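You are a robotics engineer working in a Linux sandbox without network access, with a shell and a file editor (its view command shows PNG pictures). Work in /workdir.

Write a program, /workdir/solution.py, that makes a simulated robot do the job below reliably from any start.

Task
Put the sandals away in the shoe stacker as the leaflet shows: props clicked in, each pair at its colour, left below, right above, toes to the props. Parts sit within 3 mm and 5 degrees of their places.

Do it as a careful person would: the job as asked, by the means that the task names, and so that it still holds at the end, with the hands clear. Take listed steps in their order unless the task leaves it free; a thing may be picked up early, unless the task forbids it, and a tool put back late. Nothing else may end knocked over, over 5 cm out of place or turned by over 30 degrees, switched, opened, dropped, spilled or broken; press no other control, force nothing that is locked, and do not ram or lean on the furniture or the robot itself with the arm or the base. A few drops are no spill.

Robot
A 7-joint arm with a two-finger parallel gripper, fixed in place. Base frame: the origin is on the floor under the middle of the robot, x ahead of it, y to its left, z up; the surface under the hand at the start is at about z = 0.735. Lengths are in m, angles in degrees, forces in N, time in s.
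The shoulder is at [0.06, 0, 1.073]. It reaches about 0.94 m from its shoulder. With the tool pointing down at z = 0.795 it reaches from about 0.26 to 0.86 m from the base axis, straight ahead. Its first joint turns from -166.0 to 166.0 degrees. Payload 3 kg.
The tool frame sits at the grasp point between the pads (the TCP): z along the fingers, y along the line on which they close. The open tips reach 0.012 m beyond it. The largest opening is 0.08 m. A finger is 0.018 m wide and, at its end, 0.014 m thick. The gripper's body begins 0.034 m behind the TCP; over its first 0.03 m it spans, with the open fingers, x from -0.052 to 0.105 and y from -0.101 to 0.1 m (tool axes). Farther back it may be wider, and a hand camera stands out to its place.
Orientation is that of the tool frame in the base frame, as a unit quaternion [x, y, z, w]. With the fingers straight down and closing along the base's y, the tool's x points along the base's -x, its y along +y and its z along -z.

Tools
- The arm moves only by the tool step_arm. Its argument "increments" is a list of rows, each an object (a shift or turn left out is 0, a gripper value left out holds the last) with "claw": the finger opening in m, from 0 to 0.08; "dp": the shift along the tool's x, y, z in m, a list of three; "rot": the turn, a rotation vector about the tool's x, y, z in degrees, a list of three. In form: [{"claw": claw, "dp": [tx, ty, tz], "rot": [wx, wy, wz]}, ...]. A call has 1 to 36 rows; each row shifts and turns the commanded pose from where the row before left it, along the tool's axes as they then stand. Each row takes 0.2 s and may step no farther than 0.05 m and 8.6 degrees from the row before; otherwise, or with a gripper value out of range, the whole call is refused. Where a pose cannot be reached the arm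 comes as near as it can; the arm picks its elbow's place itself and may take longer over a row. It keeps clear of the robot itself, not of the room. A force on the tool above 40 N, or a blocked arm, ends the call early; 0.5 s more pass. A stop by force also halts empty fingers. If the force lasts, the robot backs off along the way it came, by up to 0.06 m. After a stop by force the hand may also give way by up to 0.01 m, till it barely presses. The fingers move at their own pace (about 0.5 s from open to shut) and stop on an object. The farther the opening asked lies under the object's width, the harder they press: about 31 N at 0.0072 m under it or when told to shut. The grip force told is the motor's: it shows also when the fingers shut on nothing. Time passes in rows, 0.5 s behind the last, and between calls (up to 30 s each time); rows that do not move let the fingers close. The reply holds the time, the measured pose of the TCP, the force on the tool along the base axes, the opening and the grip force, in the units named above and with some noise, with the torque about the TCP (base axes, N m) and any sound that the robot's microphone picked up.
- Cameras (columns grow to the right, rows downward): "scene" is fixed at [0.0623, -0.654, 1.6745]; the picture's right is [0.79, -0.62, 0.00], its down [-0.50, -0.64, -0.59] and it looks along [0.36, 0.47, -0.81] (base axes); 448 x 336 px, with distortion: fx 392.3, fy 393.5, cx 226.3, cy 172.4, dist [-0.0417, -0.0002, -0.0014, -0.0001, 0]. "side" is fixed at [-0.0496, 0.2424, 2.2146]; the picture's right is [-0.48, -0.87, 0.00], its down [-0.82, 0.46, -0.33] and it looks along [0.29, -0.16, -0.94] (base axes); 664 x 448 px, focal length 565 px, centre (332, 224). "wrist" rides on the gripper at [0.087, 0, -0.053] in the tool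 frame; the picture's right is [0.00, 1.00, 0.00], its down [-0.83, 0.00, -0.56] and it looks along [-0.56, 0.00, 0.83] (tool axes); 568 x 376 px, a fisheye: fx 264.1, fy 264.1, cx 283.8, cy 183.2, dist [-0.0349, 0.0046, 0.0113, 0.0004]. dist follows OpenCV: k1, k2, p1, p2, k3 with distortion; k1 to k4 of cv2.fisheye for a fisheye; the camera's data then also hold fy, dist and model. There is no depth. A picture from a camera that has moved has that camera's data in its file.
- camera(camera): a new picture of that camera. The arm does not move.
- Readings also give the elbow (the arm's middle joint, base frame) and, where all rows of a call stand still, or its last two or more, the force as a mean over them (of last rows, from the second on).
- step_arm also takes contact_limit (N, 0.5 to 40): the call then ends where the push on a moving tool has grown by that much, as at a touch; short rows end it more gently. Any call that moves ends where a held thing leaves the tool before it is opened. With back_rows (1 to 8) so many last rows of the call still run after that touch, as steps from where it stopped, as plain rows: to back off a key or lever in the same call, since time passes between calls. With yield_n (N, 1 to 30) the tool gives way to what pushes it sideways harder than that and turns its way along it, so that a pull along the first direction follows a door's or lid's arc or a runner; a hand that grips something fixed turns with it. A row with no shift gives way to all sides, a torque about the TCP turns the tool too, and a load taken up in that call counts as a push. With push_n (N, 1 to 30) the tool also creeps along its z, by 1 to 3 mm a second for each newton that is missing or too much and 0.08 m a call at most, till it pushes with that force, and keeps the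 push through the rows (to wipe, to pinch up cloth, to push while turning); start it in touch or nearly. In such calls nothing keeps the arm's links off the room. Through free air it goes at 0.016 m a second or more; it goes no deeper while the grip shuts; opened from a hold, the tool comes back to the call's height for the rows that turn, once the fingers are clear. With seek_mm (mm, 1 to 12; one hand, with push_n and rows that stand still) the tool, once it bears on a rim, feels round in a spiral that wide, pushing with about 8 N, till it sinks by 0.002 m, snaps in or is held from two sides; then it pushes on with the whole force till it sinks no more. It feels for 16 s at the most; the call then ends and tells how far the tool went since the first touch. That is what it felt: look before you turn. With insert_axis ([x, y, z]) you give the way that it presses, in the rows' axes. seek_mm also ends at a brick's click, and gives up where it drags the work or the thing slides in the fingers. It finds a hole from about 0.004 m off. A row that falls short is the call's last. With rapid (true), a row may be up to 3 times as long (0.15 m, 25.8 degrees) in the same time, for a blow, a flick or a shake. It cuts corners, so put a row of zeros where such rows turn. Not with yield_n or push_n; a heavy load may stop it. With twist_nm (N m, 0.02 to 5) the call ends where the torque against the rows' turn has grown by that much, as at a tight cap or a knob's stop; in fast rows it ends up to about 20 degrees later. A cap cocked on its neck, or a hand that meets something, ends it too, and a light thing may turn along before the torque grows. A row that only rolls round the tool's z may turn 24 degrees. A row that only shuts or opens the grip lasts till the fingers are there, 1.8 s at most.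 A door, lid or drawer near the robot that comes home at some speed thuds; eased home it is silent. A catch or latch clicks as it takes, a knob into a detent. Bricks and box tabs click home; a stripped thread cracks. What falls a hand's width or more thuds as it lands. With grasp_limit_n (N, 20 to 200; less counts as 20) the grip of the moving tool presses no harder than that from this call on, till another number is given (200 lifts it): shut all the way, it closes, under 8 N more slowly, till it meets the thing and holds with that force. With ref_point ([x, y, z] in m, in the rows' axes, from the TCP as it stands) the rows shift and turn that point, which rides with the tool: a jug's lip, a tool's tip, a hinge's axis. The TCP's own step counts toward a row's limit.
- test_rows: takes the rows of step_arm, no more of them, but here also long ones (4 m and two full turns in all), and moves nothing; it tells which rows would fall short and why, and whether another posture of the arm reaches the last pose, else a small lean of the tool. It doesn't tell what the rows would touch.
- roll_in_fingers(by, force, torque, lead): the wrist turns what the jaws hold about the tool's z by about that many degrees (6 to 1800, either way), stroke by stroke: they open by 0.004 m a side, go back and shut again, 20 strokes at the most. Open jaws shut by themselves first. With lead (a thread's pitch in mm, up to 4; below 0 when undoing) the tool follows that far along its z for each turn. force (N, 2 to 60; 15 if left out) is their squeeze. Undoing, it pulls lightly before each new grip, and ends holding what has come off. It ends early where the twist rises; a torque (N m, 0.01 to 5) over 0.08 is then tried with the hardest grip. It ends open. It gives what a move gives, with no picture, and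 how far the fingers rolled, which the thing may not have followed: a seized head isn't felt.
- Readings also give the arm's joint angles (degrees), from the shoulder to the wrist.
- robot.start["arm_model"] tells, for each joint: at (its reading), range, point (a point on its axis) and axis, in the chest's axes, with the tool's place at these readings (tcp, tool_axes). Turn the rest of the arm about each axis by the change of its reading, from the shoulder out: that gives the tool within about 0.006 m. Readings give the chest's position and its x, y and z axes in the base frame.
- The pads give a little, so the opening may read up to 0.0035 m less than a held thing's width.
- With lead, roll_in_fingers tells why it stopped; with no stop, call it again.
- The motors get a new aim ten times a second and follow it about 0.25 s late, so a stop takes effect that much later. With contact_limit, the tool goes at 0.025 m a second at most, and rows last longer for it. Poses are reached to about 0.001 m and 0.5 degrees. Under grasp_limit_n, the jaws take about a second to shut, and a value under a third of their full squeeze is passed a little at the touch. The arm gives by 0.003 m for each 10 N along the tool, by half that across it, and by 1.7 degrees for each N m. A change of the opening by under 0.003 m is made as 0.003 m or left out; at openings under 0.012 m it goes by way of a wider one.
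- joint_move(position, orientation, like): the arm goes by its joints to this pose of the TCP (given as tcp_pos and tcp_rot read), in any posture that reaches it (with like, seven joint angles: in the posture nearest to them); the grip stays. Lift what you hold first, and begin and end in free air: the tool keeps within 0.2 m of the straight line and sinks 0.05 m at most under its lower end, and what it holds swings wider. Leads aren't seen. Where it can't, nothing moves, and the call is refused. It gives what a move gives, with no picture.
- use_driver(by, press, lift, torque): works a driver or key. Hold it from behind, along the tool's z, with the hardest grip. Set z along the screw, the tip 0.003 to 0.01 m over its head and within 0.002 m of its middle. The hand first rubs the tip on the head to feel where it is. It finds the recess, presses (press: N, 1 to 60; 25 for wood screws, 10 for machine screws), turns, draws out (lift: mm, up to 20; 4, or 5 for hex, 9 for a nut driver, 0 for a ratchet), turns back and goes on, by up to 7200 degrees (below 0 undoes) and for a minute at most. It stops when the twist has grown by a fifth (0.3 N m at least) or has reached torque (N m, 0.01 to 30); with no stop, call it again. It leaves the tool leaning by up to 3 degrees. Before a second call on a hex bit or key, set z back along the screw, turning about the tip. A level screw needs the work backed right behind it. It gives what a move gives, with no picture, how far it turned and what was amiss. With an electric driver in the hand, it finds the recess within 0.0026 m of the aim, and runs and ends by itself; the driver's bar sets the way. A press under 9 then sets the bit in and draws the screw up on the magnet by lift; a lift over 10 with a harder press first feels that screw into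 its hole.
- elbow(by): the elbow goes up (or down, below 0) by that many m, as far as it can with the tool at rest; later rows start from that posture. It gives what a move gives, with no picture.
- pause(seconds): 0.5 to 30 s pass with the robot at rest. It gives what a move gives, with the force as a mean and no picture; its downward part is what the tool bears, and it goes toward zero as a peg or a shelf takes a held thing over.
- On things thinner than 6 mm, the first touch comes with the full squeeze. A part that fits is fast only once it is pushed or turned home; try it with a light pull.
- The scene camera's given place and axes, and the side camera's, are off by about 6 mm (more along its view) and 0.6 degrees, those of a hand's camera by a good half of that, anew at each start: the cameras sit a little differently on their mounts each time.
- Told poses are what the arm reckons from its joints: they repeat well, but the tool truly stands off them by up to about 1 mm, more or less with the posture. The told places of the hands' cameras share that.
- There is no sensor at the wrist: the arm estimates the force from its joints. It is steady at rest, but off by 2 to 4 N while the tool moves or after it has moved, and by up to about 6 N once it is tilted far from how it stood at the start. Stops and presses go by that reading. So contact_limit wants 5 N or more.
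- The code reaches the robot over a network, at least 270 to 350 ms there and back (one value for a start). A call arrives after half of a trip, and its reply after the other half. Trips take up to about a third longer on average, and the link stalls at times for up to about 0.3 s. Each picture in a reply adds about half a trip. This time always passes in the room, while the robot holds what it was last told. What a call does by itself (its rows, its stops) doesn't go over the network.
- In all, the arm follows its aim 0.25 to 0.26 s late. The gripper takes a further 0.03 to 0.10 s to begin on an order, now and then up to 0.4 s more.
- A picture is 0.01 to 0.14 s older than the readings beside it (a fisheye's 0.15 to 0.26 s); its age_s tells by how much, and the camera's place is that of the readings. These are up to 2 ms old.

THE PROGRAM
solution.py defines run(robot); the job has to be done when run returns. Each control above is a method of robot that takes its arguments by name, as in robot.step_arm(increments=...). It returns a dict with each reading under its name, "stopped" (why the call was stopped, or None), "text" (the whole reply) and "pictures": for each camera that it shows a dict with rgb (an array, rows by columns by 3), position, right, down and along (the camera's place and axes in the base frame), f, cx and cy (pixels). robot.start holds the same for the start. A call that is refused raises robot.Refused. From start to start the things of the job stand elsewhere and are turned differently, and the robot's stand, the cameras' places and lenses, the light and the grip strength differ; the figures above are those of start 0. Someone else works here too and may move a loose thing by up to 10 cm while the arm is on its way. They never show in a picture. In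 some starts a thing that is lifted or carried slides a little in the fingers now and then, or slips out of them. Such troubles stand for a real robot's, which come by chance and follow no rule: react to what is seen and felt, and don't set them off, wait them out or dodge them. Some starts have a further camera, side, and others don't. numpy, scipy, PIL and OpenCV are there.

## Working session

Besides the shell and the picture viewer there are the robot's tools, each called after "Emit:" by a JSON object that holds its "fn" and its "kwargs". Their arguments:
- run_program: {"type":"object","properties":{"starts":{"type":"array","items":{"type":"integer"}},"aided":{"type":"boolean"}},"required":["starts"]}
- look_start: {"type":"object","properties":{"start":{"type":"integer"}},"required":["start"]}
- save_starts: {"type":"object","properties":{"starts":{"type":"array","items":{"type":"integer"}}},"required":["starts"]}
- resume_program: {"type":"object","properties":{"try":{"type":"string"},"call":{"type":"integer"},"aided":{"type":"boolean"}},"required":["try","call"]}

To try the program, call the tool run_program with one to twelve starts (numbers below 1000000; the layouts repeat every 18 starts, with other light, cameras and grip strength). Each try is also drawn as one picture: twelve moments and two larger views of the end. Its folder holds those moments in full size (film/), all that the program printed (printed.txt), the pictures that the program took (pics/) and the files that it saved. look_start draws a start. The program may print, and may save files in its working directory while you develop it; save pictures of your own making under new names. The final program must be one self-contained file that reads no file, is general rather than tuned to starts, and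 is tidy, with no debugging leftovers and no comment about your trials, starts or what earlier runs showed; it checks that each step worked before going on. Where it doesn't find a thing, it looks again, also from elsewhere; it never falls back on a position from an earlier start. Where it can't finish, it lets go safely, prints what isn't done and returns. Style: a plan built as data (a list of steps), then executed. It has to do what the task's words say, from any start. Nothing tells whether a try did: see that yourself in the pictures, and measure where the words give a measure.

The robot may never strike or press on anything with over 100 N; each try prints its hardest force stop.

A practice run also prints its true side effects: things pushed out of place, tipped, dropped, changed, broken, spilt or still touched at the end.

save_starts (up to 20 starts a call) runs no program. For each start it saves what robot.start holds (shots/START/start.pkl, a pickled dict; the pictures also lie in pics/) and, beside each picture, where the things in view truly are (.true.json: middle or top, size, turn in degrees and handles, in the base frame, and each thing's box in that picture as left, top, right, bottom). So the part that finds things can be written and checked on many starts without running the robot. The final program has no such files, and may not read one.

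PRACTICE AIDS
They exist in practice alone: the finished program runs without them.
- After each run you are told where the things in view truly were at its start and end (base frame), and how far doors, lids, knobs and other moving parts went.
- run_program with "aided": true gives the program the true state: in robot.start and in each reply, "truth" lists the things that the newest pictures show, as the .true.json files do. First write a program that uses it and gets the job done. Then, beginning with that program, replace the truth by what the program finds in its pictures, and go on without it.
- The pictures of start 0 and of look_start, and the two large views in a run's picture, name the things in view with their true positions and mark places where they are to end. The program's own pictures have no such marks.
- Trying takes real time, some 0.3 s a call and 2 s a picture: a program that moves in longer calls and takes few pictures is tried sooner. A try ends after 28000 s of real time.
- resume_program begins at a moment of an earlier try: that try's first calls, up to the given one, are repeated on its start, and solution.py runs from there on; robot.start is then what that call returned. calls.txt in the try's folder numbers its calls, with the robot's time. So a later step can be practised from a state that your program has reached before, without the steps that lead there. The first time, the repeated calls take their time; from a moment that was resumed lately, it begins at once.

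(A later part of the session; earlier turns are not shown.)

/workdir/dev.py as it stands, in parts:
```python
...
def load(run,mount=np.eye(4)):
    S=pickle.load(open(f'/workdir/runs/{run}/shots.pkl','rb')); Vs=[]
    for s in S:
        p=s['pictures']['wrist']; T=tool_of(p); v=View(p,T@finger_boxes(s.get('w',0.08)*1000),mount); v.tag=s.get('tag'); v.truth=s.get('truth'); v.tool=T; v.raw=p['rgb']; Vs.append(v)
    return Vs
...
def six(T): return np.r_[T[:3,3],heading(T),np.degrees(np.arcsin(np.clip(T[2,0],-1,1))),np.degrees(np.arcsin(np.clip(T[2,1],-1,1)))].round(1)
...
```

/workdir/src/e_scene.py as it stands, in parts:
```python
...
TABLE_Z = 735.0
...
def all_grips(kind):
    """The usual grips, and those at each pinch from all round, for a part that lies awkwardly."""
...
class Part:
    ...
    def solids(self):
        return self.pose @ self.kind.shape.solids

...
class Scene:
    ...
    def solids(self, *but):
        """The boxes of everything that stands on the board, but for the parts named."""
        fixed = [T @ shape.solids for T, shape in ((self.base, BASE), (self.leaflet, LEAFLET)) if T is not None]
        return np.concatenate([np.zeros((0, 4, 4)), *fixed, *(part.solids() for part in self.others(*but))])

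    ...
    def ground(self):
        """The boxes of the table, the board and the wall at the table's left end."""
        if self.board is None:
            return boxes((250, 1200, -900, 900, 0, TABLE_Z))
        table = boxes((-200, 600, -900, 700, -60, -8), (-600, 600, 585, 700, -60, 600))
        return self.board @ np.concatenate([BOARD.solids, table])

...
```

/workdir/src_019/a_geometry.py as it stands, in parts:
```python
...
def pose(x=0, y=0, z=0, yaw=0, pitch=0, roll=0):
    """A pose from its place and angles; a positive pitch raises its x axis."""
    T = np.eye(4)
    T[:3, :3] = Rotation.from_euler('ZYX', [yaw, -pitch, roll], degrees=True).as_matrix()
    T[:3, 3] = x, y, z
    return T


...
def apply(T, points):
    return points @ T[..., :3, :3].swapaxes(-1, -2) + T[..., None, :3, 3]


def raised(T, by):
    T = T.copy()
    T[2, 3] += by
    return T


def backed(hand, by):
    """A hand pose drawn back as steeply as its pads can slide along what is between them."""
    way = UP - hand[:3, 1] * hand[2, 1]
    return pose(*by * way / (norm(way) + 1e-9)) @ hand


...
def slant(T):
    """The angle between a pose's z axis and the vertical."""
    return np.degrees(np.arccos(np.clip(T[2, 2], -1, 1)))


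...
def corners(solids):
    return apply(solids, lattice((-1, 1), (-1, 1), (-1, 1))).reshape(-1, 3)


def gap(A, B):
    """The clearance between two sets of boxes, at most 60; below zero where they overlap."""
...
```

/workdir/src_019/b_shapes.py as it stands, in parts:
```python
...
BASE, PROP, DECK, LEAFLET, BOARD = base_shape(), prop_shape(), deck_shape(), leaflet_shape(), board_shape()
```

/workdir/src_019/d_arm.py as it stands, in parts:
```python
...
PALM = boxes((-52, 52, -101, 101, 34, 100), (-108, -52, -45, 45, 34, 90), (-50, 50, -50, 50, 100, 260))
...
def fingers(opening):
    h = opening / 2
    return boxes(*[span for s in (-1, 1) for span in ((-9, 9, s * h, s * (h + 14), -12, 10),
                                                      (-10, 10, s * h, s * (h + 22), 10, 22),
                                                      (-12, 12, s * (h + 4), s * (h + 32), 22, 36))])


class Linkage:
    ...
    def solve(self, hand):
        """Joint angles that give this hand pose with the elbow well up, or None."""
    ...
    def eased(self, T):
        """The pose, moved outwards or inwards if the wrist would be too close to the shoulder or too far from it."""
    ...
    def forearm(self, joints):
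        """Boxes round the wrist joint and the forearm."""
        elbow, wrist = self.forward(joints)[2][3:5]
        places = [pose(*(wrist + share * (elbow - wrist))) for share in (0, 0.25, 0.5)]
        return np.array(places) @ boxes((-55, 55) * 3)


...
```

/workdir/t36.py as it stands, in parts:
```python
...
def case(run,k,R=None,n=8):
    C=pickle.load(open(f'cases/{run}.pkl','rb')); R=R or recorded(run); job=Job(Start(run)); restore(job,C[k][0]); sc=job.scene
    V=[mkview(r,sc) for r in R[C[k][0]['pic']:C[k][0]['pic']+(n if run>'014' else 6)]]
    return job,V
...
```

```bash
cd /workdir && export OMP_NUM_THREADS=1 && cat > t60.py <<'EOF'
from t36 import *
job,V=case('021_start161',1,n=11); sc=job.scene
for q,T in zip(sc.parts,pickle.load(open('/tmp/p161.pkl','rb'))): q.pose=T
p=[q for q in sc.parts if q.kind.name=='left blue sandal'][0]
L=job.arm.linkage
print(L.low,L.high, job.robot.start['arm_model'])
def stretch(T):
    wrist = T @ pose(z=200); shoulder = apply(inv(wrist), L.points[1:2])[0]
    return np.hypot(norm(shoulder[:2]) - 88, shoulder[2] - 7)
def why(part,at,grip,opening):
    hand, body = at @ grip.pose, np.concatenate([PALM, fingers(opening)])
    if corners(hand @ body)[:, 2].min() < TABLE_Z - 2: return 'table'
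    if any(gap(backed(hand, h) @ body, at @ part.kind.shape.solids) < 1 for h in (0, 15, 35)): return 'self'
    things = np.concatenate([sc.solids(part), sc.ground()])
    room = min(gap(backed(hand, h) @ body, things) for h in (4, 20, 45))
    if room<2: return 'room %.0f %.0f %.0f'%(gap(hand@body,sc.leaflet@LEAFLET.solids),gap(hand@body,sc.ground()[:2]),gap(hand@body,sc.ground()[2:]))
    for n,T in zip('abc',(hand, backed(hand, 25), L.eased(raised(hand, 75)))):
        j=L.solve(T)
        if j is None: return 'ik'+n
        if gap(L.forearm(j), things) < 10: return 'fore'+n
    return 'ok'
rows=[]
for g in all_grips(p.kind):
    if slant(p.pose@g.pose)<80:
        rows.append((stretch(p.pose@g.pose),why(p,p.pose,g,g.opening),six(g.pose).round().tolist(),g.opening))
for r in sorted(rows,key=lambda r:r[0])[:90]: print('%.0f'%r[0],*r[1:])
EOF
python3 t60.py
```

```text
[-161.  -96. -161.   42. -161.  -30. -206.] [161.  96. 161. 173. 161. 176. 116.] {'at': [58.3, -26.12, 39.62, 139.85, 18.53, 62.15, 86.03], 'range': [[-164.0, 164.0], [-99.0, 99.0], [-164.0, 164.0], [6.0, 174.0], [-164.0, 164.0], [-33.0, 179.0], [-209.0, 119.0]], 'point': [[0.06, 0.0, 0.0], [0.06, 0.0, 0.0], [-0.0131, -0.1184, 0.2837], [-0.0279, -0.0422, 0.3117], [-0.0279, 0.3347, 0.2013], [-0.0279, 0.3347, 0.2013], [-0.0219, 0.4225, 0.0942]], 'axis': [[0.0, 0.0, 1.0], [-0.8508, 0.5254, 0.0], [-0.2313, -0.3745, 0.8979], [-0.9562, -0.0825, -0.2807], [0.0613, 0.8818, -0.4677], [-0.9976, 0.0695, 0.0003], [-0.0003, -0.0005, -1.0]], 'slides': [False, False, False, False, False, False, False], 'tcp': [-0.0219, 0.4224, -0.0058], 'tool_axes': [[-1.0, 0.0002, 0.0003], [0.0002, 1.0, -0.0005], [-0.0003, -0.0005, -1.0]]}
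659 table [37.0, 22.0, 33.0, 90.0, -68.0, 0.0] 51
659 table [37.0, 22.0, 33.0, 90.0, -68.0, 0.0] 41
659 table [37.0, 22.0, 33.0, -90.0, 68.0, 0.0] 51
659 table [37.0, 22.0, 33.0, -90.0, 68.0, 0.0] 41
659 room -25 -2 60 [37.0, 22.0, 34.0, 90.0, -56.0, 0.0] 51
659 room -25 -2 60 [37.0, 22.0, 34.0, 90.0, -56.0, 0.0] 41
659 table [37.0, 22.0, 34.0, -90.0, 56.0, 0.0] 51
659 table [37.0, 22.0, 34.0, -90.0, 56.0, 0.0] 41
660 table [37.0, 23.0, 32.0, 90.0, -79.0, 0.0] 51
660 table [37.0, 23.0, 32.0, -90.0, 79.0, 0.0] 51
660 table [37.0, 23.0, 32.0, 90.0, -79.0, 0.0] 41
660 table [37.0, 23.0, 32.0, -90.0, 79.0, 0.0] 41
663 room -20 11 60 [37.0, 21.0, 36.0, 90.0, -45.0, 0.0] 51
663 room -20 11 60 [37.0, 21.0, 36.0, 90.0, -45.0, 0.0] 41
663 table [37.0, 21.0, 36.0, -90.0, 45.0, -0.0] 51
663 table [37.0, 21.0, 36.0, -90.0, 45.0, -0.0] 41
664 table [37.0, 17.0, 31.0, 90.0, -68.0, 0.0] 51
664 table [37.0, 17.0, 31.0, -90.0, 68.0, 0.0] 51
664 table [37.0, 17.0, 31.0, 90.0, -68.0, 0.0] 41
664 table [37.0, 17.0, 31.0, -90.0, 68.0, 0.0] 41
665 room -25 -5 60 [37.0, 17.0, 31.0, 90.0, -56.0, 0.0] 51
665 table [37.0, 17.0, 31.0, -90.0, 56.0, 0.0] 51
665 room -25 -5 60 [37.0, 17.0, 31.0, 90.0, -56.0, 0.0] 41
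665 table [37.0, 17.0, 31.0, -90.0, 56.0, 0.0] 41
665 table [37.0, 17.0, 30.0, 90.0, -79.0, 0.0] 51
665 table [37.0, 17.0, 30.0, -90.0, 79.0, 0.0] 51
665 table [37.0, 17.0, 30.0, 90.0, -79.0, 0.0] 41
665 table [37.0, 17.0, 30.0, -90.0, 79.0, 0.0] 41
668 table [37.0, 16.0, 31.0, -90.0, 45.0, -0.0] 51
668 table [37.0, 16.0, 31.0, -90.0, 45.0, -0.0] 41
668 room -20 7 60 [37.0, 16.0, 31.0, 90.0, -45.0, 0.0] 51
668 room -20 7 60 [37.0, 16.0, 31.0, 90.0, -45.0, 0.0] 41
670 table [37.0, 7.0, 36.0, 90.0, -68.0, 0.0] 51
670 table [37.0, 7.0, 36.0, 90.0, -68.0, 0.0] 41
670 table [37.0, 7.0, 36.0, -90.0, 68.0, 0.0] 51
670 table [37.0, 7.0, 36.0, -90.0, 68.0, 0.0] 41
671 room -20 2 60 [37.0, 7.0, 37.0, 90.0, -56.0, 0.0] 51
671 room -20 2 60 [37.0, 7.0, 37.0, 90.0, -56.0, 0.0] 41
671 table [37.0, 7.0, 37.0, -90.0, 56.0, 0.0] 51
671 table [37.0, 7.0, 37.0, -90.0, 56.0, 0.0] 41
671 table [37.0, 8.0, 35.0, 90.0, -79.0, 0.0] 51
671 table [37.0, 8.0, 35.0, -90.0, 79.0, 0.0] 51
671 table [37.0, 8.0, 35.0, 90.0, -79.0, 0.0] 41
671 table [37.0, 8.0, 35.0, -90.0, 79.0, 0.0] 41
673 room -14 20 60 [37.0, 19.0, 37.0, 90.0, -34.0, 0.0] 51
673 room -14 20 60 [37.0, 19.0, 37.0, 90.0, -34.0, 0.0] 41
673 room -14 -7 60 [37.0, 19.0, 37.0, -90.0, 34.0, 0.0] 51
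673 room -14 -7 60 [37.0, 19.0, 37.0, -90.0, 34.0, 0.0] 41
675 room -14 14 60 [37.0, 6.0, 39.0, 90.0, -45.0, 0.0] 51
675 room -14 14 60 [37.0, 6.0, 39.0, 90.0, -45.0, 0.0] 41
675 table [37.0, 6.0, 39.0, -90.0, 45.0, -0.0] 51
675 table [37.0, 6.0, 39.0, -90.0, 45.0, -0.0] 41
676 table [37.0, 2.0, 34.0, -90.0, 68.0, 0.0] 51
676 table [37.0, 2.0, 34.0, -90.0, 68.0, 0.0] 41
676 table [37.0, 2.0, 34.0, 90.0, -68.0, 0.0] 51
676 table [37.0, 2.0, 34.0, 90.0, -68.0, 0.0] 41
676 room -20 -2 60 [37.0, 2.0, 34.0, 90.0, -56.0, 0.0] 51
676 room -20 -2 60 [37.0, 2.0, 34.0, 90.0, -56.0, 0.0] 41
676 table [37.0, 2.0, 34.0, -90.0, 56.0, 0.0] 51
676 table [37.0, 2.0, 34.0, -90.0, 56.0, 0.0] 41
676 table [37.0, 2.0, 33.0, 90.0, -79.0, 0.0] 51
676 table [37.0, 2.0, 33.0, -90.0, 79.0, 0.0] 51
676 table [37.0, 2.0, 33.0, 90.0, -79.0, 0.0] 41
676 table [37.0, 2.0, 33.0, -90.0, 79.0, 0.0] 41
677 room -14 15 60 [37.0, 16.0, 32.0, 90.0, -34.0, 0.0] 51
677 room -14 15 60 [37.0, 16.0, 32.0, 90.0, -34.0, 0.0] 41
677 table [37.0, 16.0, 32.0, -90.0, 34.0, 0.0] 51
677 table [37.0, 16.0, 32.0, -90.0, 34.0, 0.0] 41
679 room -14 10 60 [37.0, 1.0, 34.0, 90.0, -45.0, 0.0] 51
679 room -14 10 60 [37.0, 1.0, 34.0, 90.0, -45.0, 0.0] 41
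679 table [37.0, 1.0, 34.0, -90.0, 45.0, -0.0] 51
679 table [37.0, 1.0, 34.0, -90.0, 45.0, -0.0] 41
684 table [37.0, -8.0, 33.0, 90.0, -68.0, 0.0] 51
684 table [37.0, -8.0, 33.0, -90.0, 68.0, 0.0] 51
684 table [37.0, -8.0, 33.0, 90.0, -68.0, 0.0] 41
684 table [37.0, -8.0, 33.0, -90.0, 68.0, 0.0] 41
684 room -18 -1 60 [37.0, -8.0, 34.0, 90.0, -56.0, 0.0] 51
684 room -18 -1 60 [37.0, -8.0, 34.0, 90.0, -56.0, 0.0] 41
684 table [37.0, -8.0, 34.0, -90.0, 56.0, 0.0] 51
684 table [37.0, -8.0, 34.0, -90.0, 56.0, 0.0] 41
685 table [37.0, -7.0, 32.0, 90.0, -79.0, 0.0] 51
685 table [37.0, -7.0, 32.0, -90.0, 79.0, 0.0] 51
685 table [37.0, -7.0, 32.0, 90.0, -79.0, 0.0] 41
685 table [37.0, -7.0, 32.0, -90.0, 79.0, 0.0] 41
685 room -7 23 60 [37.0, 4.0, 40.0, 90.0, -34.0, 0.0] 51
685 room -7 23 60 [37.0, 4.0, 40.0, 90.0, -34.0, 0.0] 41
685 room -7 -4 60 [37.0, 4.0, 40.0, -90.0, 34.0, 0.0] 51
685 room -7 -4 60 [37.0, 4.0, 40.0, -90.0, 34.0, 0.0] 41
688 room -10 12 60 [37.0, -9.0, 36.0, 90.0, -45.0, 0.0] 51
688 room -10 12 60 [37.0, -9.0, 36.0, 90.0, -45.0, 0.0] 41
```

```bash
cd /workdir && ./lg.sh 021_start148 170 | tail -60; cat lg.sh
```

```text
[266 p62 539.7] DROP deck row 15 of 24 [-68.4  11.4 105.9 -36.1   7.7   0. ]
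[267 p62 544.4] TROUBLE <run_path>.Trouble: it slipped out of the fingers [363.6 449.  875.9  15.3   8.8  -0. ] w 80.0
[271 p62 550.7] SURVEY
[304 p73 601.1] TILTED stacker deck 6 [-74.5  11.   33.9] -84.0 [0.77, 0.815]
[304 p73 601.1] STEP left yellow sandal yellow
[304 p73 601.1] stopover deck (array([-27. ,   0. ,  13.2,  -0. ,   0. ,   0. ]), array([-190.8,   -0.6,  -14.4,   89.7,   -0. ,    0.1])) 6.4s
[304 p73 601.1]  approach deck [-77.8  10.8  24.6 -39.1  -6.2  -1. ] grip [-27.    0.   13.2  -0.    0.    0. ] lean 6 74 strain 0.9
[312 p74 645.4]  picked [-0.5 -0.1  0.1 -0.2 -0.1  0.1] w 57.3 f 34.0 [ 79.  27. -20. 128.  25.  33.  32.]
[312 p74 645.4]  setting down deck 
[322 p76 662.4]  set down
[322 p76 662.4] STEP left yellow sandal yellow
[325 p77 667.7]  INSPECT left yellow sandal yellow True [ 0.7 -1.5 -0.3 -0.1  0.4 -0.9]
[325 p77 667.7] STEP deck yellow
[325 p77 667.7]  approach deck [-190.9   -0.9  -14.7   89.7    0.     0.2] grip [-15.    0.   13.2  -0.    0.    0. ] lean 0 74 strain 1.2
[333 p78 683.2]  picked [ 0.2 -0.3  0.7 -0.3  0.1  0.2] w 57.3 f 34.4 [ 67.  23.  -8. 149.  20.   8. -96.]
[334 p78 683.2] DROP deck row 18 of 24 [-33.7   2.1 106.7  17.9  10.2   0. ]
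[335 p78 689.0] TROUBLE <run_path>.Trouble: it slipped out of the fingers [402.4 458.4 875.2  57.3  10.7   0. ] w 80.0
[339 p78 695.8] SURVEY
[396 p97 819.5] TILTED stacker deck 178 [-39.   49.   26.9] 136.0 [0.771, 0.799]
[396 p97 819.5] STEP deck yellow
[396 p97 819.5]  approach deck [  0.1 214.  -14.4  -0.3  -0.1  -0. ] grip [-15.    0.   14.8 180.  -12.   -0. ] lean 12 74 strain 1.3
[404 p98 865.0]  picked [-0.1 -0.1 -0.4 -0.1 -0.1 -0.3] w 57.3 f 34.2 [  72.   44.    0.  107.  -16.   20. -138.]
[405 p98 865.0] DROP deck row 17 of 19 [  2.9  -0.  106.4   0.   12.8  -0. ]
[406 p98 870.1] TROUBLE <run_path>.Trouble: it slipped out of the fingers [ 416.4  477.9  859.2 -134.4  -24.7   -0.4] w 80.0
[410 p98 876.5] SURVEY
[477 p120 1022.0] TILTED stacker deck 15 [ 1.1 -1.4 61.9] -42.0 [0.784, 0.855]
[477 p120 1022.0] TILTED stacker deck 178 [-39.6  49.7  26.9] 136.0 [0.771, 0.799]
[477 p120 1022.0] STEP left yellow sandal yellow
[477 p120 1022.0] stopover deck (array([-15. ,   0. ,  13.2,  -0. ,   0. ,   0. ]), array([-190.8,   -0.6,  -14.4,   89.7,   -0. ,    0.1])) 2.7s
[477 p120 1022.0]  approach deck [ 0.8  0.6 52.3  2.8 10.4 10.5] grip [-15.    0.   13.2  -0.    0.    0. ] lean 15 74 strain 0.1
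[485 p121 1066.9]  picked [ 0.7  0.2  0.1 -0.1  0.2  0.1] w 57.3 f 33.7 [ 74.  30. -19. 122.  48.  24. -33.]
[485 p121 1066.9]  setting down deck 
[486 p121 1066.9] DROP deck row 23 of 26 [-190.8   -0.6   63.7   89.7   -0.     0.1]
[487 p121 1073.2]    >> step_arm ['heard: thud'] F [-0.2, -1.4, -1.7]
[487 p121 1073.2] TROUBLE <run_path>.Trouble: it slipped out of the fingers [302.8 341.4 819.  135.    0.1   0. ] w 80.0
[491 p121 1080.1] SURVEY
[557 p143 1221.8] TILTED stacker deck 178 [-39.7  49.7  26.9] 136.0 [0.771, 0.799]
[557 p143 1221.8] STEP left yellow sandal yellow
[557 p143 1221.8] stopover deck (array([-15. ,   0. ,  13.2,  -0. ,   0. ,   0. ]), array([-69.6, 223.8, -14.5,  -0.3,  -0.1,  -0. ])) 3.8s
[557 p143 1221.8]  approach deck [ -40.9   48.6   28.7 -179.1   -2.    -0.5] grip [-15.    0.   13.2  -0.    0.    0. ] lean 2 74 strain 0.0
[563 p145 1261.5] TROUBLE <run_path>.Trouble: the deck is not where it was [ 376.8  507.7  907.6 -134.1   -0.2    0.1] w 66.0
[564 p145 1263.5] SURVEY
[622 p164 1391.7] TILTED stacker deck 178 [-39.7  49.7  26.9] 136.0 [0.771, 0.799]
[622 p164 1391.7] STEP left yellow sandal yellow
[622 p164 1391.7] stopover deck (array([-15. ,   0. ,  13.2,  -0. ,   0. ,   0. ]), array([-69.6, 223.7, -14.5,  -0.3,  -0.1,  -0. ])) 9.5s
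[622 p164 1391.7]  approach deck [ -35.7   48.7   29.  -179.1   -1.9   -0.2] grip [-15.    0.   13.2  -0.    0.    0. ] lean 2 74 strain 0.0
[628 p166 1431.0] TROUBLE <run_path>.Trouble: the deck is not where it was [ 381.   510.6  907.9 -134.1    0.2   -0.1] w 66.0
[629 p166 1433.1] SURVEY
[687 p185 1562.6] TILTED stacker deck 178 [-39.7  49.8  26.9] 136.0 [0.771, 0.799]
[687 p185 1562.6] STEP left yellow sandal yellow
[687 p185 1562.6] stopover deck (array([-15. ,   0. ,  13.2,  -0. ,   0. ,   0. ]), array([-69.6, 223.9, -14.5,  -0.3,  -0.1,  -0. ])) 9.5s
[687 p185 1562.6]  approach deck [ -35.7   48.7   29.  -179.1   -1.8   -0.2] grip [-15.    0.   13.2  -0.    0.    0. ] lean 2 74 strain 0.0
[693 p187 1602.2] TROUBLE <run_path>.Trouble: the deck is not where it was [ 380.6  510.9  907.5 -133.7   -0.5   -0. ] w 66.0
[694 p187 1604.3] SURVEY
[752 p206 1733.8] TILTED stacker deck 178 [-39.7  49.7  26.9] 136.0 [0.771, 0.799]
[752 p206 1733.8] STEP left yellow sandal yellow
[752 p206 1733.8] stopover deck (array([-15. ,   0. ,  13.2,  -0. ,   0. ,   0. ]), array([-69.7, 223.8, -14.5,  -0.3,  -0.1,  -0. ])) 8.9s
[752 p206 1733.8]  approach deck [ -35.7   48.7   29.  -179.1   -1.8   -0.3] grip [-15.    0.   13.2  -0.    0.    0. ] lean 2 74 strain 0.0
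[758 p208 1773.2] TROUBLE <run_path>.Trouble: the deck is not where it was [ 380.4  511.1  907.5 -133.6   -0.3   -0. ] w 66.0
[759 p208 1775.0] END cpu 5981
#!/bin/sh
# lg.sh RUN : the outline of a run's log
grep -v "   sight\|       \|   base\|   load\|settled\|force on the tool changed\|^\[.*\] search" /workdir/runs/$1/log.txt | cut -c1-${2:-170}
```

```bash
cd /workdir && export OMP_NUM_THREADS=1 && sed -i 's/^for r in sorted(rows.*/for r in [r for r in sorted(rows,key=lambda r:r[0]) if 685<r[0]<735 and r[1]!="table" and r[3]!=41][:70]: print("%.0f"%r[0],*r[1:])/' t60.py && python3 t60.py | tail -70; grep -c "" /dev/null; for r in runs/01[59]_start*; do echo $r $(grep -h "TROUBLE" $r/log.txt 2>/dev/null| sed 's/.*Trouble: //; s/\[.*//' | tr '\n' ';'); done
```

```text
[-161.  -96. -161.   42. -161.  -30. -206.] [161.  96. 161. 173. 161. 176. 116.] {'at': [58.3, -26.12, 39.62, 139.85, 18.53, 62.15, 86.03], 'range': [[-164.0, 164.0], [-99.0, 99.0], [-164.0, 164.0], [6.0, 174.0], [-164.0, 164.0], [-33.0, 179.0], [-209.0, 119.0]], 'point': [[0.06, 0.0, 0.0], [0.06, 0.0, 0.0], [-0.0131, -0.1184, 0.2837], [-0.0279, -0.0422, 0.3117], [-0.0279, 0.3347, 0.2013], [-0.0279, 0.3347, 0.2013], [-0.0219, 0.4225, 0.0942]], 'axis': [[0.0, 0.0, 1.0], [-0.8508, 0.5254, 0.0], [-0.2313, -0.3745, 0.8979], [-0.9562, -0.0825, -0.2807], [0.0613, 0.8818, -0.4677], [-0.9976, 0.0695, 0.0003], [-0.0003, -0.0005, -1.0]], 'slides': [False, False, False, False, False, False, False], 'tcp': [-0.0219, 0.4224, -0.0058], 'tool_axes': [[-1.0, 0.0002, 0.0003], [0.0002, 1.0, -0.0005], [-0.0003, -0.0005, -1.0]]}
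688 room -10 12 60 [37.0, -9.0, 36.0, 90.0, -45.0, 0.0] 51
689 room -7 18 60 [37.0, 1.0, 35.0, 90.0, -34.0, 0.0] 51
689 room -7 -9 60 [37.0, 1.0, 35.0, -90.0, 34.0, 0.0] 51
690 room -18 -4 60 [37.0, -13.0, 31.0, 90.0, -56.0, 0.0] 51
691 room -9 21 60 [37.0, 18.0, 37.0, 90.0, -22.0, 0.0] 51
691 room -9 15 60 [37.0, 18.0, 37.0, -90.0, 22.0, 0.0] 51
693 room -10 8 60 [37.0, -14.0, 31.0, 90.0, -45.0, 0.0] 51
694 room -9 10 60 [37.0, 16.0, 32.0, -90.0, 22.0, 0.0] 51
694 room -9 15 60 [37.0, 16.0, 32.0, 90.0, -22.0, 0.0] 51
698 room -1 20 60 [37.0, -11.0, 37.0, 90.0, -34.0, 0.0] 51
698 room -1 -7 60 [37.0, -11.0, 37.0, -90.0, 34.0, 0.0] 51
703 room -1 15 60 [37.0, -14.0, 32.0, 90.0, -34.0, 0.0] 51
703 room 0 24 60 [37.0, 3.0, 40.0, 90.0, -22.0, 0.0] 51
703 room 0 18 60 [37.0, 3.0, 40.0, -90.0, 22.0, 0.0] 51
706 room 0 18 60 [37.0, 1.0, 35.0, 90.0, -22.0, 0.0] 51
706 room 0 13 60 [37.0, 1.0, 35.0, -90.0, 22.0, 0.0] 51
717 room -2 22 60 [37.0, 17.0, 38.0, 90.0, -11.0, 0.0] 51
717 room -2 22 60 [37.0, 17.0, 38.0, -90.0, 11.0, 0.0] 51
717 ika [37.0, -12.0, 37.0, 90.0, -22.0, 0.0] 51
717 ika [37.0, -12.0, 37.0, -90.0, 22.0, 0.0] 51
719 room -2 16 60 [37.0, 15.0, 32.0, 90.0, -11.0, 0.0] 51
719 room -2 16 60 [37.0, 15.0, 32.0, -90.0, 11.0, 0.0] 51
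720 ika [37.0, -14.0, 32.0, 90.0, -22.0, 0.0] 51
720 ika [37.0, -14.0, 32.0, -90.0, 22.0, 0.0] 51
729 ika [37.0, 2.0, 41.0, 90.0, -11.0, 0.0] 51
729 ika [37.0, 2.0, 41.0, -90.0, 11.0, 0.0] 51
730 room 60 -7 59 [42.0, 0.0, 18.0, -0.0, -45.0, 0.0] 75.5
730 room 60 -7 59 [42.0, 0.0, 18.0, -0.0, -45.0, 0.0] 65.5
731 ika [37.0, 0.0, 35.0, 90.0, -11.0, 0.0] 51
731 ika [37.0, 0.0, 35.0, -90.0, 11.0, 0.0] 51
733 ika [40.0, 0.0, 19.0, -0.0, -34.0, 0.0] 75.5
733 ika [40.0, 0.0, 19.0, -0.0, -34.0, 0.0] 65.5
0
runs/015_start56
runs/015_start69
runs/019_start110
runs/019_start111
runs/019_start112 the prop has shifted too far in the fingers ;
runs/019_start113 the left red sandal has shifted too far in the fingers ;it slipped out of the fingers ;
runs/019_start114
runs/019_start115
runs/019_start116 it slipped out of the fingers ;it slipped out of the fingers ;it slipped out of the fingers ;it slipped out of the fingers ;it slipped out of the fingers ;
runs/019_start117
runs/019_start118
runs/019_start119 it slipped out of the fingers ;
runs/019_start120 it slipped out of the fingers ;
runs/019_start121
```

```bash
cd /workdir && cat src/c_vision.py; cat debug.py; cat stress.py
```

```text
# -------------------------------------------------------------------------------------- vision

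FULL, SUBLEVELS = 255, 32


def ramp(value, low, high):
    return np.clip((value - low) / (high - low), 0, 1)


def blurred(image, width):
    return cv2.GaussianBlur(image.astype(np.float32), (0, 0), width)


def sample(image, pixels, mode=cv2.INTER_LINEAR):
    """The image's values at an array of (column, row) places with two leading axes."""
    return cv2.remap(image, pixels.astype(np.float32), None, mode).astype(np.float32)


class View:
    """A picture from the hand camera, with the lens and the place that it was taken from.

    Its maps run from 0 to FULL: field is where it shows the room, free where no finger is in the way.
    """

    def __init__(self, picture, hand, fingers, mount):
        self.told = np.eye(4)
        axes = np.array([picture['right'], picture['down'], picture['along']]).T
        self.told[:3, :3] = Rotation.from_matrix(axes).as_matrix()
        self.told[:3, 3] = np.array(picture['position']) * 1000
        self.camera = self.told @ mount
        self.focal = np.array([picture['f'], picture['fy']])
        self.centre = np.array([picture['cx'], picture['cy']])
        self.bend = np.r_[picture['dist'][::-1], 1]
        self.picture, rgb = picture['rgb'], blurred(picture['rgb'], 0.7)
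        r, g, b = rgb.transpose(2, 0, 1)
        layers = np.dstack([(r + g + b) / 3, 1.5 * (b - r), 1.5 * g - 0.75 * (r + b), rgb.min(2)])
        self.layers = np.int16(layers * SUBLEVELS)
        rows, columns = np.indices(r.shape)
        palm = self.project(apply(hand, lattice((-23,), range(-150, 151, 10), (34,))))
        self.field = FULL * np.uint8((np.hypot(columns - self.centre[0], rows - self.centre[1]) < 268) & (rows > 7)
                                     & (rows < np.minimum(np.interp(columns, *palm.T), len(r) - 8)))
        self.fingers, self.tints = hand @ fingers, None
        self.free = self.field * (rows < len(r) - 40) * self.beside(self.fingers)

    def beside(self, solids):
        """A map that is 0 where the boxes show and 1 elsewhere."""
        mask = np.ones_like(self.field)
        for solid in solids:
            outline = cv2.convexHull(self.project(apply(solid, lattice(*[(-1.1, 0, 1.1)] * 3))).astype(np.int32))
            cv2.fillConvexPoly(mask, outline, 0)
        return mask

    def without(self, solids):
        """This view with the tints blanked where the boxes show."""
        view, mask = copy(self), self.beside(solids)
        view.free, view.tints = self.free * mask, [tint * mask for tint in self.tints]
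        return view

    def project(self, points, camera=None):
        camera = self.camera if camera is None else camera
        q = (points - camera[:3, 3]) @ camera[:3, :3]
        radius = np.hypot(q[..., 0], q[..., 1]) + 1e-9
        angle = np.minimum(np.arctan2(radius, q[..., 2]), 1.5)
        scale = angle * np.polyval(self.bend, angle * angle) / radius
        return self.centre + self.focal * q[..., :2] * scale[..., None]

    def sees(self, points, solids=()):
        seen = sample(self.field, self.project(points)[None])[0] > FULL / 2
        seen[seen] = ~hidden(points[seen], self.camera[:3, 3], np.array([*self.fingers, *solids]))
        return seen

    def sees_edges(self, edges, solids):
        on_paler_side = ((self.camera[:3, 3] - edges[:, :3]) * edges[:, 6:9]).sum(1)
        return self.sees(edges[:, :3], solids) & (on_paler_side * edges[:, 9] >= 0)

    def classify(self, grey):
        """Make a map for each tint. Colours count relative to the grey board as it is lit nearby."""
        rgb = (blurred(self.picture, 1.06) + 3) / np.float32(grey + 3)
        coarse = np.log(rgb[::4, ::4])
        level = coarse.mean(2, keepdims=True)
        board = (abs(coarse - level).max(2) < 0.035) * (abs(level[..., 0]) < 0.42) * (self.free[::4, ::4] > 0)
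        sums = blurred(np.dstack([coarse * board[..., None], board]), 14)
        rgb /= cv2.resize(np.exp(sums[..., :3] / (sums[..., 3:] + 0.02)), rgb.shape[1::-1])
        r, g, b = rgb.transpose(2, 0, 1)
        light, low, cool = rgb.mean(2), np.float32(self.layers[..., 3]) / SUBLEVELS, np.log(b / r)
        red = ramp(1 - np.maximum(g, b) / r, 0.25, 0.45) * ramp(r, 0.5, 0.8)
        yellow = ramp(1 - b / g, 0.2, 0.4) * ramp(g / r, 0.65, 0.75) * ramp(g, 0.7, 1.0)
        blue = ramp(1 - r / b, 0.22, 0.42)
        vivid = np.maximum.reduce([red, yellow, blue])
        unlined = cv2.morphologyEx(light, cv2.MORPH_CLOSE, np.ones((7, 7)))
        pale = ramp(unlined, 1.15, 1.45) * (1 - vivid)
        slate = np.maximum(ramp(cool, 0.025, 0.075), ramp(light, 0.8, 0.65) * ramp(cool, -0.05, 0))
        slate *= ramp(cool, 0.35, 0.25) * ramp(light, 1.6, 1.35)
        dark = ramp(light, 1.3, 1.0) * (1 - vivid)
        around = cv2.morphologyEx(low, cv2.MORPH_CLOSE, np.ones((11, 11)))
        thin = cv2.dilate(ramp(1 - (low + 5) / (around + 5), 0.08, 0.22), np.ones((3, 3)))
        thin *= ramp(unlined, 0.6, 0.9) * (1 - vivid)
        self.tints = [np.uint8(m * self.free) for m in (red, yellow, blue, vivid, pale, slate, dark, thin)]

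    def find_edges(self, edges, reach):
        """For each edge row: the way across it in the picture, how far off it shows, how clearly.

        Distances are in pixels or, very close to the camera, in larger grains.
        """
        at, ahead, beside = self.project(edges[:, :3] + [[[0]], [[0.1]], [[0]]] * edges[:, 3:6]
                                         + [[[0]], [[0]], [[0.1]]] * edges[:, 6:9])
        along = (ahead - at) / (norm(ahead - at, axis=1)[:, None] + 1e-9)
        across = along[:, ::-1] * (-1, 1)
        paler = np.sign(((beside - at) * across).sum(1))[:, None]
        steps = np.arange(-reach - 1.5, reach + 1.6, 0.5)
        grain = np.maximum(1, 100 / norm(edges[:, :3] - self.camera[:3, 3], axis=1))[:, None]
        trace = at[:, None] + steps[:, None] * (grain * across)[:, None]
        profile = sum(sample(self.layers, trace + k * along[:, None], cv2.INTER_CUBIC) for k in (-1.5, 0, 1.5))
        profile /= 3 * SUBLEVELS
        rise = profile[:, 4:] - profile[:, :-4]
        rise = np.where(paler == 0, norm(rise[..., :3], axis=2), paler * rise[..., 3])
        before, middle, after = rise[:, :-2], rise[:, 1:-1], rise[:, 2:]
        strength = ramp(middle / (profile[:, 3:-3, 0] + 30), 0.02, 0.15) * (middle >= before) * (middle > after)
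        strength *= np.sqrt(ramp(middle / (middle.max(1, keepdims=True) + 1e-6), 0, 0.7))
        pick = np.arange(len(edges)), (strength / (1 + (steps[3:-3] / reach) ** 2)).argmax(1)
        bend = np.minimum(before[pick] - 2 * middle[pick] + after[pick], -1e-6)
        shift = steps[3:-3][pick[1]] + np.clip(0.25 * (before[pick] - after[pick]) / bend, -0.25, 0.25)
        return across / grain, shift, strength[pick]


def fit(shape, guess, views, doubt, others=(), reaches=(8, 5, 3, 3, 2, 2)):
    """Draw a pose onto the shape's edges in the views.

    doubt is how far the guess may be off along and about its own axes. Returns the pose, the
    share of the edges in sight that were found, and how many are in sight.
    """
    shape, T, share, count = facing(shape, guess), guess, 0.0, 0
    prior = 1 / np.square(doubt)
    tries = nudge(np.eye(6) * 0.01)
    for k, reach in enumerate(reaches):
        edges = placed(shape.edges, T)
        if k % 3 == 0:
            solids = np.array([*(T @ shape.solids), *others])
            sight = [(view, view.sees_edges(edges, solids)) for view in views]
        rows = []
        for view, seen in sight:
            if seen.any():
                across, shift, strength = view.find_edges(edges[seen], reach)
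                moves = view.project(apply(T @ tries, shape.edges[seen, :3])) - view.project(edges[seen, :3])
                rows.append(np.c_[(moves * across).sum(2).T / 0.01, shift, strength])
        if not rows:
            return guess, 0.0, 0
        J, shift, strength = np.split(np.vstack(rows), [6, 7], axis=1)
        shift, strength, step = shift[:, 0], strength[:, 0], np.zeros(6)
        for scale in np.array([1, 0.5, 0.25]) * reach:
            weight = strength / (1 + ((shift - J @ step) / scale) ** 2) ** 2 / reach
            step = np.linalg.solve(J.T * weight @ J + np.diag(prior),
                                   J.T * weight @ shift - prior * offset(guess, T))
        T, count = T @ nudge(step), len(shift)
        share = np.mean(ramp(strength, 0, 0.5) * ramp(abs(shift - J @ step), 1.6, 0.8))
    return T, share, count


def likeness(shape, poses, views):
    """For each pose and each patch of the shape, how well the pictures show its tint (0 to 1)."""
    marks = []
    for points, tint, weight in shape.patches:
        world = apply(poses, points)
        pixels = [view.project(world) for view in views]
        shown = sum(sample(view.tints[tint], p) for view, p in zip(views, pixels))
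        seen = sum(sample(view.free, p) for view, p in zip(views, pixels))
        mean = (shown / np.maximum(seen, FULL)).mean(1)
        marks.append(mean if weight > 0 else 1 - mean)
    return np.array(marks).T


def home_in(shape, guess, views, doubt):
    """Move a rough pose to where the shape's patches suit the pictures best."""
    shape = facing(shape, guess)
    weights = np.array([abs(weight) for _, _, weight in shape.patches])
    chance, mean, spread = np.random.default_rng(0), np.zeros(6), np.diag(np.square(doubt))
    for _ in range(8):
        steps = chance.multivariate_normal(mean, spread, 200)
        marks = likeness(shape, guess @ nudge(steps), views) @ weights - 0.01 * np.square(steps / doubt).sum(1)
        best = steps[np.argsort(-marks)[:25]]
        mean, spread = best.mean(0), 0.7 * np.cov(best.T) + 0.3 * spread
    return guess @ nudge(mean)


class Survey:
    """Several views, flattened onto level grids, on which shapes are slid about to find them."""
    CELL = 4.0

    def __init__(self, views, frame, half):
        self.views, self.frame, self.levels = views, frame, {}
        xs, ys = (np.arange(-h, h + 1, self.CELL) for h in half)
        self.grid = lattice(xs, ys, (0,)).reshape(len(xs), len(ys), 3)

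    def level(self, z):
        """Each tint's map at this height, as a mean over the views."""
        if z not in self.levels:
            world = apply(self.frame, self.grid + (0, 0, z))
            shown, seen = 0, 1e-3 * FULL
            for view in self.views:
                pixels, ray = view.project(world), view.camera[:3, 3] - world
                weight = np.float32((200 * ray[..., 2]) ** 2 / np.square(ray).sum(2) ** 2)
                shown = shown + weight * np.array([sample(m, pixels) for m in view.tints])
                seen = seen + weight * sample(view.free, pixels)
            self.levels[z] = np.pad(np.uint8(FULL * shown / seen), ((0, 0), (80, 80), (80, 80)))
        return self.levels[z]

    def candidates(self, shape, attitude, count, turns=48, span=360):
        """The likeliest poses of a shape that rests in this attitude, turned about the vertical."""
        rows, columns = self.grid.shape[:2]
        poses = [pose(yaw=yaw) @ attitude for yaw in np.arange(turns) * span / turns]
        marks = np.zeros((turns, rows, columns), np.float32)
        for mark, T in zip(marks, poses):
            for points, tint, weight in facing(shape, T).patches:
                total = np.zeros(mark.shape, np.uint16)
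                for i, j, k in np.round(apply(T, points) / (self.CELL, self.CELL, 6)).astype(int):
                    total += self.level(6 * k)[tint, 80 + i:80 + i + rows, 80 + j:80 + j + columns]
                mark += total * np.float32(weight / len(points) / FULL)
        found = []
        for _ in range(count):
            k, i, j = np.unravel_index(marks.argmax(), marks.shape)
            found.append((marks[k, i, j], self.frame @ pose(*self.grid[i, j]) @ poses[k]))
            near = np.arange(k - turns // 8, k + turns // 8 + 1) % turns
            marks[near, max(i - 7, 0):i + 8, max(j - 7, 0):j + 8] = -9
        return found


# ======== development only
import pickle as _pickle, time as _time, traceback as _tb, zlib as _zlib
np.set_printoptions(precision=1, suppress=True, linewidth=200)
_real_run = run
_LOG = []
_STATE = {'t': 0, 'n': 0, 'pic': 0, 'truth': None, 'job': None}
def log(*a):
    _LOG.append('[%3d p%d %5.1f] ' % (_STATE['n'], _STATE['pic'], _STATE['t']) + ' '.join(str(x) for x in a))
class Recorder:
    def __init__(s, robot):
        s._r = robot; s.start = robot.start; s.Refused = robot.Refused; s.tape = [('start', {}, s._pack(robot.start))]
    def _pack(s, r):
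        r = dict(r); r['pictures'] = {k: dict(p, rgb=cv2.imencode('.png', p['rgb'])[1].tobytes()) for k, p in r.get('pictures', {}).items() if k == 'wrist'}; return r
    def __getattr__(s, name):
        def call(**kw):
            try: r = getattr(s._r, name)(**kw)
            except s.Refused as e:
                s.tape.append((name, kw, 'REFUSED ' + str(e))); log('REFUSED', name, e); raise
            s.tape.append((name, kw, s._pack(r)))
            _STATE['n'] += 1
            _STATE['t'] = r.get('time', _STATE['t'])
            if name == 'camera': _STATE['pic'] += 1
            if r.get('truth') and name == 'camera': _STATE['truth'] = r['truth']
            if name == 'test_rows':
                if 'fall short' in r['text']: log('   test:', r['text'][r['text'].find('(row'):][:90].replace('\n', ' '))
            elif name != 'camera':
                extra = [l[:110] for l in r['text'].split('\n') if not l.startswith(('time', 'tcp_', 'ft_force', 'moment', 'grip_w', 'grasp_f', 'joint', 'elbow', 'chest', 'stops so', 'mean force'))]
                if extra: log('   >>', name, extra, 'F', r.get('ft_force'))
            return r
        return call
def _truth(name, T):
    tr = _STATE['truth']
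    if not tr: return ''
    key = {'prop': 'deck prop', 'deck': 'stacker deck', 'base': 'stacker base'}.get(name) or name.split()[1]
    c = {'prop': (0, 0, 37.5), 'deck': (0, 0, 10.4), 'base': (0, 0, 6)}.get(name, (0, 0, 19.8))
    p = apply(T, np.array([c], float))[0]
    ts = [t for t in tr if t['name'].startswith(key)]
    if not ts: return 'truth: not in view'
    t = min(ts, key=lambda t: norm(np.array(t['centre']) * 1000 - p))
    yaw = t['yaw'] + (0 if 'sandal' in name else 90); dy = wrap(heading(T) - yaw)
    if name == 'prop': dy = (dy + 90) % 180 - 90
    return 'err %s yaw %.1f tilt %.1f/%s' % ((p - np.array(t['centre']) * 1000) @ pose(yaw=heading(T))[:3, :3], dy, slant(T), t['tilt'])
def _six(T): return np.r_[T[:3, 3], heading(T), np.degrees(np.arcsin(T[2, 0])), np.degrees(np.arcsin(T[2, 1]))]
def _hook(cls, name, after=None, before=None):
    f = getattr(cls, name)
    def g(self, *a, **k):
        if before: before(self, *a, **k)
        t = _time.process_time(); r = f(self, *a, **k); _STATE['dt'] = _time.process_time() - t
        if after: after(self, r, *a, **k)
        return r
    setattr(cls, name, g)
def _parts(sc):
    for p in sc.parts:
        log('     ', p.kind.name, 'MISSING' if p.pose is None else (_six(inv(sc.base) @ p.pose), 'seated' if p.seated else '', _truth(p.kind.name, p.pose)))
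def _sight(sc, r, part, guess, views, *a, **k):
    if len(views) == 1 or tuple(a[0]) == (3, 3, 1, 1.5, 1.5, 3):
        log('   sight', part.kind.name, 'share %.2f n %d merit %.2f' % (r[1], r[2], merit(part.kind.shape, *r, views)), 'moved', offset(guess, r[0]), _truth(part.kind.name, r[0]) if len(views) == 1 else '')
_hook(Scene, 'sight', _sight)
_hook(Scene, 'sight_base', lambda sc, r, *a: log('   base', None if r is None else (_six(inv(_STATE['b0']) @ r), _truth('base', r)), 'share %.2f n %d' % _STATE['fit'][1:]), lambda sc, *a: _STATE.update(b0=sc.base))
_hook(Scene, 'find_base', lambda sc, r, *a: log('find_base', r, None if sc.base is None else (_six(sc.base), _truth('base', sc.base)), '%.1fs' % _STATE['dt']))
_hook(Scene, 'calibrate', lambda sc, r, *a: log('calibrate', r, offset(np.eye(4), sc.mount).round(2).tolist(), _six(sc.base), _truth('base', sc.base)))
_hook(Scene, 'read_colours', lambda sc, r, *a: log('colours', r, sc.grey, sc.bays))
_hook(Scene, 'find_board_and_leaflet', lambda sc, r, *a: log('board', r, _six(inv(sc.base) @ sc.board), None if sc.leaflet is None else _six(inv(sc.base) @ sc.leaflet)))
_hook(Scene, 'search', lambda sc, r, v, least: log('search', len(sc.others()), '%.1fs' % _STATE['dt']))
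_hook(Handler, 'survey', lambda h, r: _parts(h.scene), lambda h: log('SURVEY'))
_hook(Handler, 'regroup', None, lambda h, g: log('REGROUP', h.arm.joints))
_hook(Handler, 'stopover', lambda h, r, p, *a: log('stopover', p.kind.name, None if r is None else (_six(r[0].grip.pose), _six(inv(h.scene.base) @ r[1])), '%.1fs' % _STATE['dt']))
_hook(Handler, 'approach', None, lambda h, p, w: log(' approach', p.kind.name, _six(inv(h.scene.base) @ p.pose), 'grip', _six(w.grip.pose), 'lean %.0f' % slant(w.at @ w.grip.pose), w.grip.opening, 'strain %.1f' % w.strain))
_hook(Handler, 'pick', lambda h, r, p, g: log(' picked', offset(p.pose @ g.pose, h.arm.hand), 'w %.1f f %.1f' % (h.arm.opening, h.arm.squeeze), h.arm.joints.round()))
_hook(Handler, 'sight_load', lambda h, r, v: log('   load', r, offset(h.grip.pose, inv(h.load)), 'fits', _STATE['fits'] - _STATE['f0'], 'first %.2f n %d' % _STATE['hist'][_STATE['f0']], 'best %.2f' % max(x[0] for x in _STATE['hist'][_STATE['f0']:]), _truth(h.held.kind.name, h.held.pose)), lambda h, v: _STATE.update(f0=_STATE['fits']))
_hook(Handler, 'line_up', lambda h, r, *a: log(' lined up', offset(r, h.arm.hand), h.arm.joints.round()))
_hook(Job, 'obstacle', lambda j, r, p, *a: log('obstacle to', p.kind.name, ':', r.kind.name, bool(r.seated), '%.1fs' % _STATE['dt']))
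_hook(Handler, 'set_down', lambda h, r, s: log(' set down'), lambda h, s: log(' setting down', h.held.kind.name, 'arc' if h.grip.arc else ''))
_hook(Handler, 'lower', lambda h, r, g: log(' lowered', r, offset(g, h.arm.hand)))
_hook(Handler, 'click_in', lambda h, r, g: log(' click', r, h.held.clicked, offset(g, h.arm.hand)))
_hook(Handler, 'let_go', None, lambda h: log('TROUBLE', _tb.format_exc().strip().split('\n')[-1], _six(h.arm.hand), 'w %.1f' % h.arm.opening))
_hook(Arm, 'settle', lambda a, r, g: log('   settled in', _STATE['n'] - _STATE['n0'], offset(g, a.hand).round(2).tolist()), lambda a, g: _STATE.update(n0=_STATE['n']))
_hook(Job, 'attempt', None, lambda j, s: log('STEP', s.part, s.bay))
_hook(Job, 'inspect', lambda j, r, p, s, h: log(' INSPECT', s.part, s.bay, bool(p.seated), min((offset(j.scene.base @ j.place(s) @ t, p.pose) for t in p.kind.twins), key=norm)))
_hook(Job, 'work', None, lambda j: _STATE.update(job=j))
_CASES = []
def _state(job):
    sc = job.scene
    return dict(base=sc.base, board=sc.board, leaflet=sc.leaflet, grey=sc.grey, mount=sc.mount, bays=sc.bays, n=_STATE['n'], pic=_STATE['pic'],
        parts=[(p.pose, None if not p.seated else [s is p.seated for s in PLAN].index(True), p.clicked, p.last) for p in sc.parts])
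_hook(Handler, 'survey', lambda h, r: _CASES[-1].append(_state(h)), lambda h: _CASES.append([_state(h)]))
_fit = fit
def fit(*a, **k):
    _STATE['fit'] = r = _fit(*a, **k); _STATE['fits'] += 1; _STATE['hist'].append(r[1:]); return r
_STATE.update(fits=0, hist=[]); MOST_MISHAPS = 7
def run(robot):
    rec = Recorder(robot); t0 = _time.process_time()
    try: _real_run(rec)
    except Exception:
        log(_tb.format_exc()); print(_tb.format_exc()[-600:])
    finally:
        log('END cpu %.0f' % (_time.process_time() - t0))
        if type(robot).__name__ != 'Tape':
            open('log.txt', 'w').write('\n'.join(_LOG) + '\n'); _pickle.dump(rec.tape, open('tape.pkl', 'wb')); _pickle.dump(_CASES, open('cases.pkl', 'wb'))
        print('calls', _STATE['n'], 'pics', _STATE['pic'], 'time', _STATE['t'])

# ======== development only: drops on purpose, to exercise the recovery
_P, _MAXDROPS = 0.4, 6
MOST_MISHAPS = 10
_follow = Arm.follow
def _drop_follow(self, path):
    if 'rng' not in _STATE:
        _STATE['rng'] = np.random.default_rng(int(self.robot.start['pictures']['wrist']['rgb'].sum())); _STATE['drops'] = 0
    rng, job = _STATE['rng'], _STATE['job']
    if self.holding and len(path) >= 12 and _STATE['drops'] < _MAXDROPS and rng.random() < _P * (0.5 if job.held.kind.name == 'prop' else 1):
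        k = int(rng.integers(3, len(path))); rows = self.rows(path)[:k + 2]; rows[k]['claw'] = 0.08; _STATE['drops'] += 1
        log('DROP', job.held.kind.name, 'row', k, 'of', len(path), _six(inv(job.scene.base) @ path[k] @ job.load))
        self.holding = False; self.send(rows); self.holding = True
        raise Trouble('it slipped out of the fingers')
    return _follow(self, path)
Arm.follow = _drop_follow
def _tilts(h, *a):
    seen = {}
    for v in _STATE.pop('truths', []):
        for t in v: seen[t['name'], tuple(np.round(t['centre'], 2))] = t
    for t in seen.values():
        if t['tilt'] > 3 and not 11 < t['tilt'] < 15: log('TILTED', t['name'], t['tilt'], apply(inv(h.scene.base), np.array([t['centre']]) * 1000)[0], t['yaw'], t['foot_top_z'])
_hook(Handler, 'look', lambda h, v: _STATE.setdefault('truths', []).append(_STATE['truth'] or []))
_hook(Handler, 'survey', _tilts, lambda h: _STATE.pop('truths', None))
```

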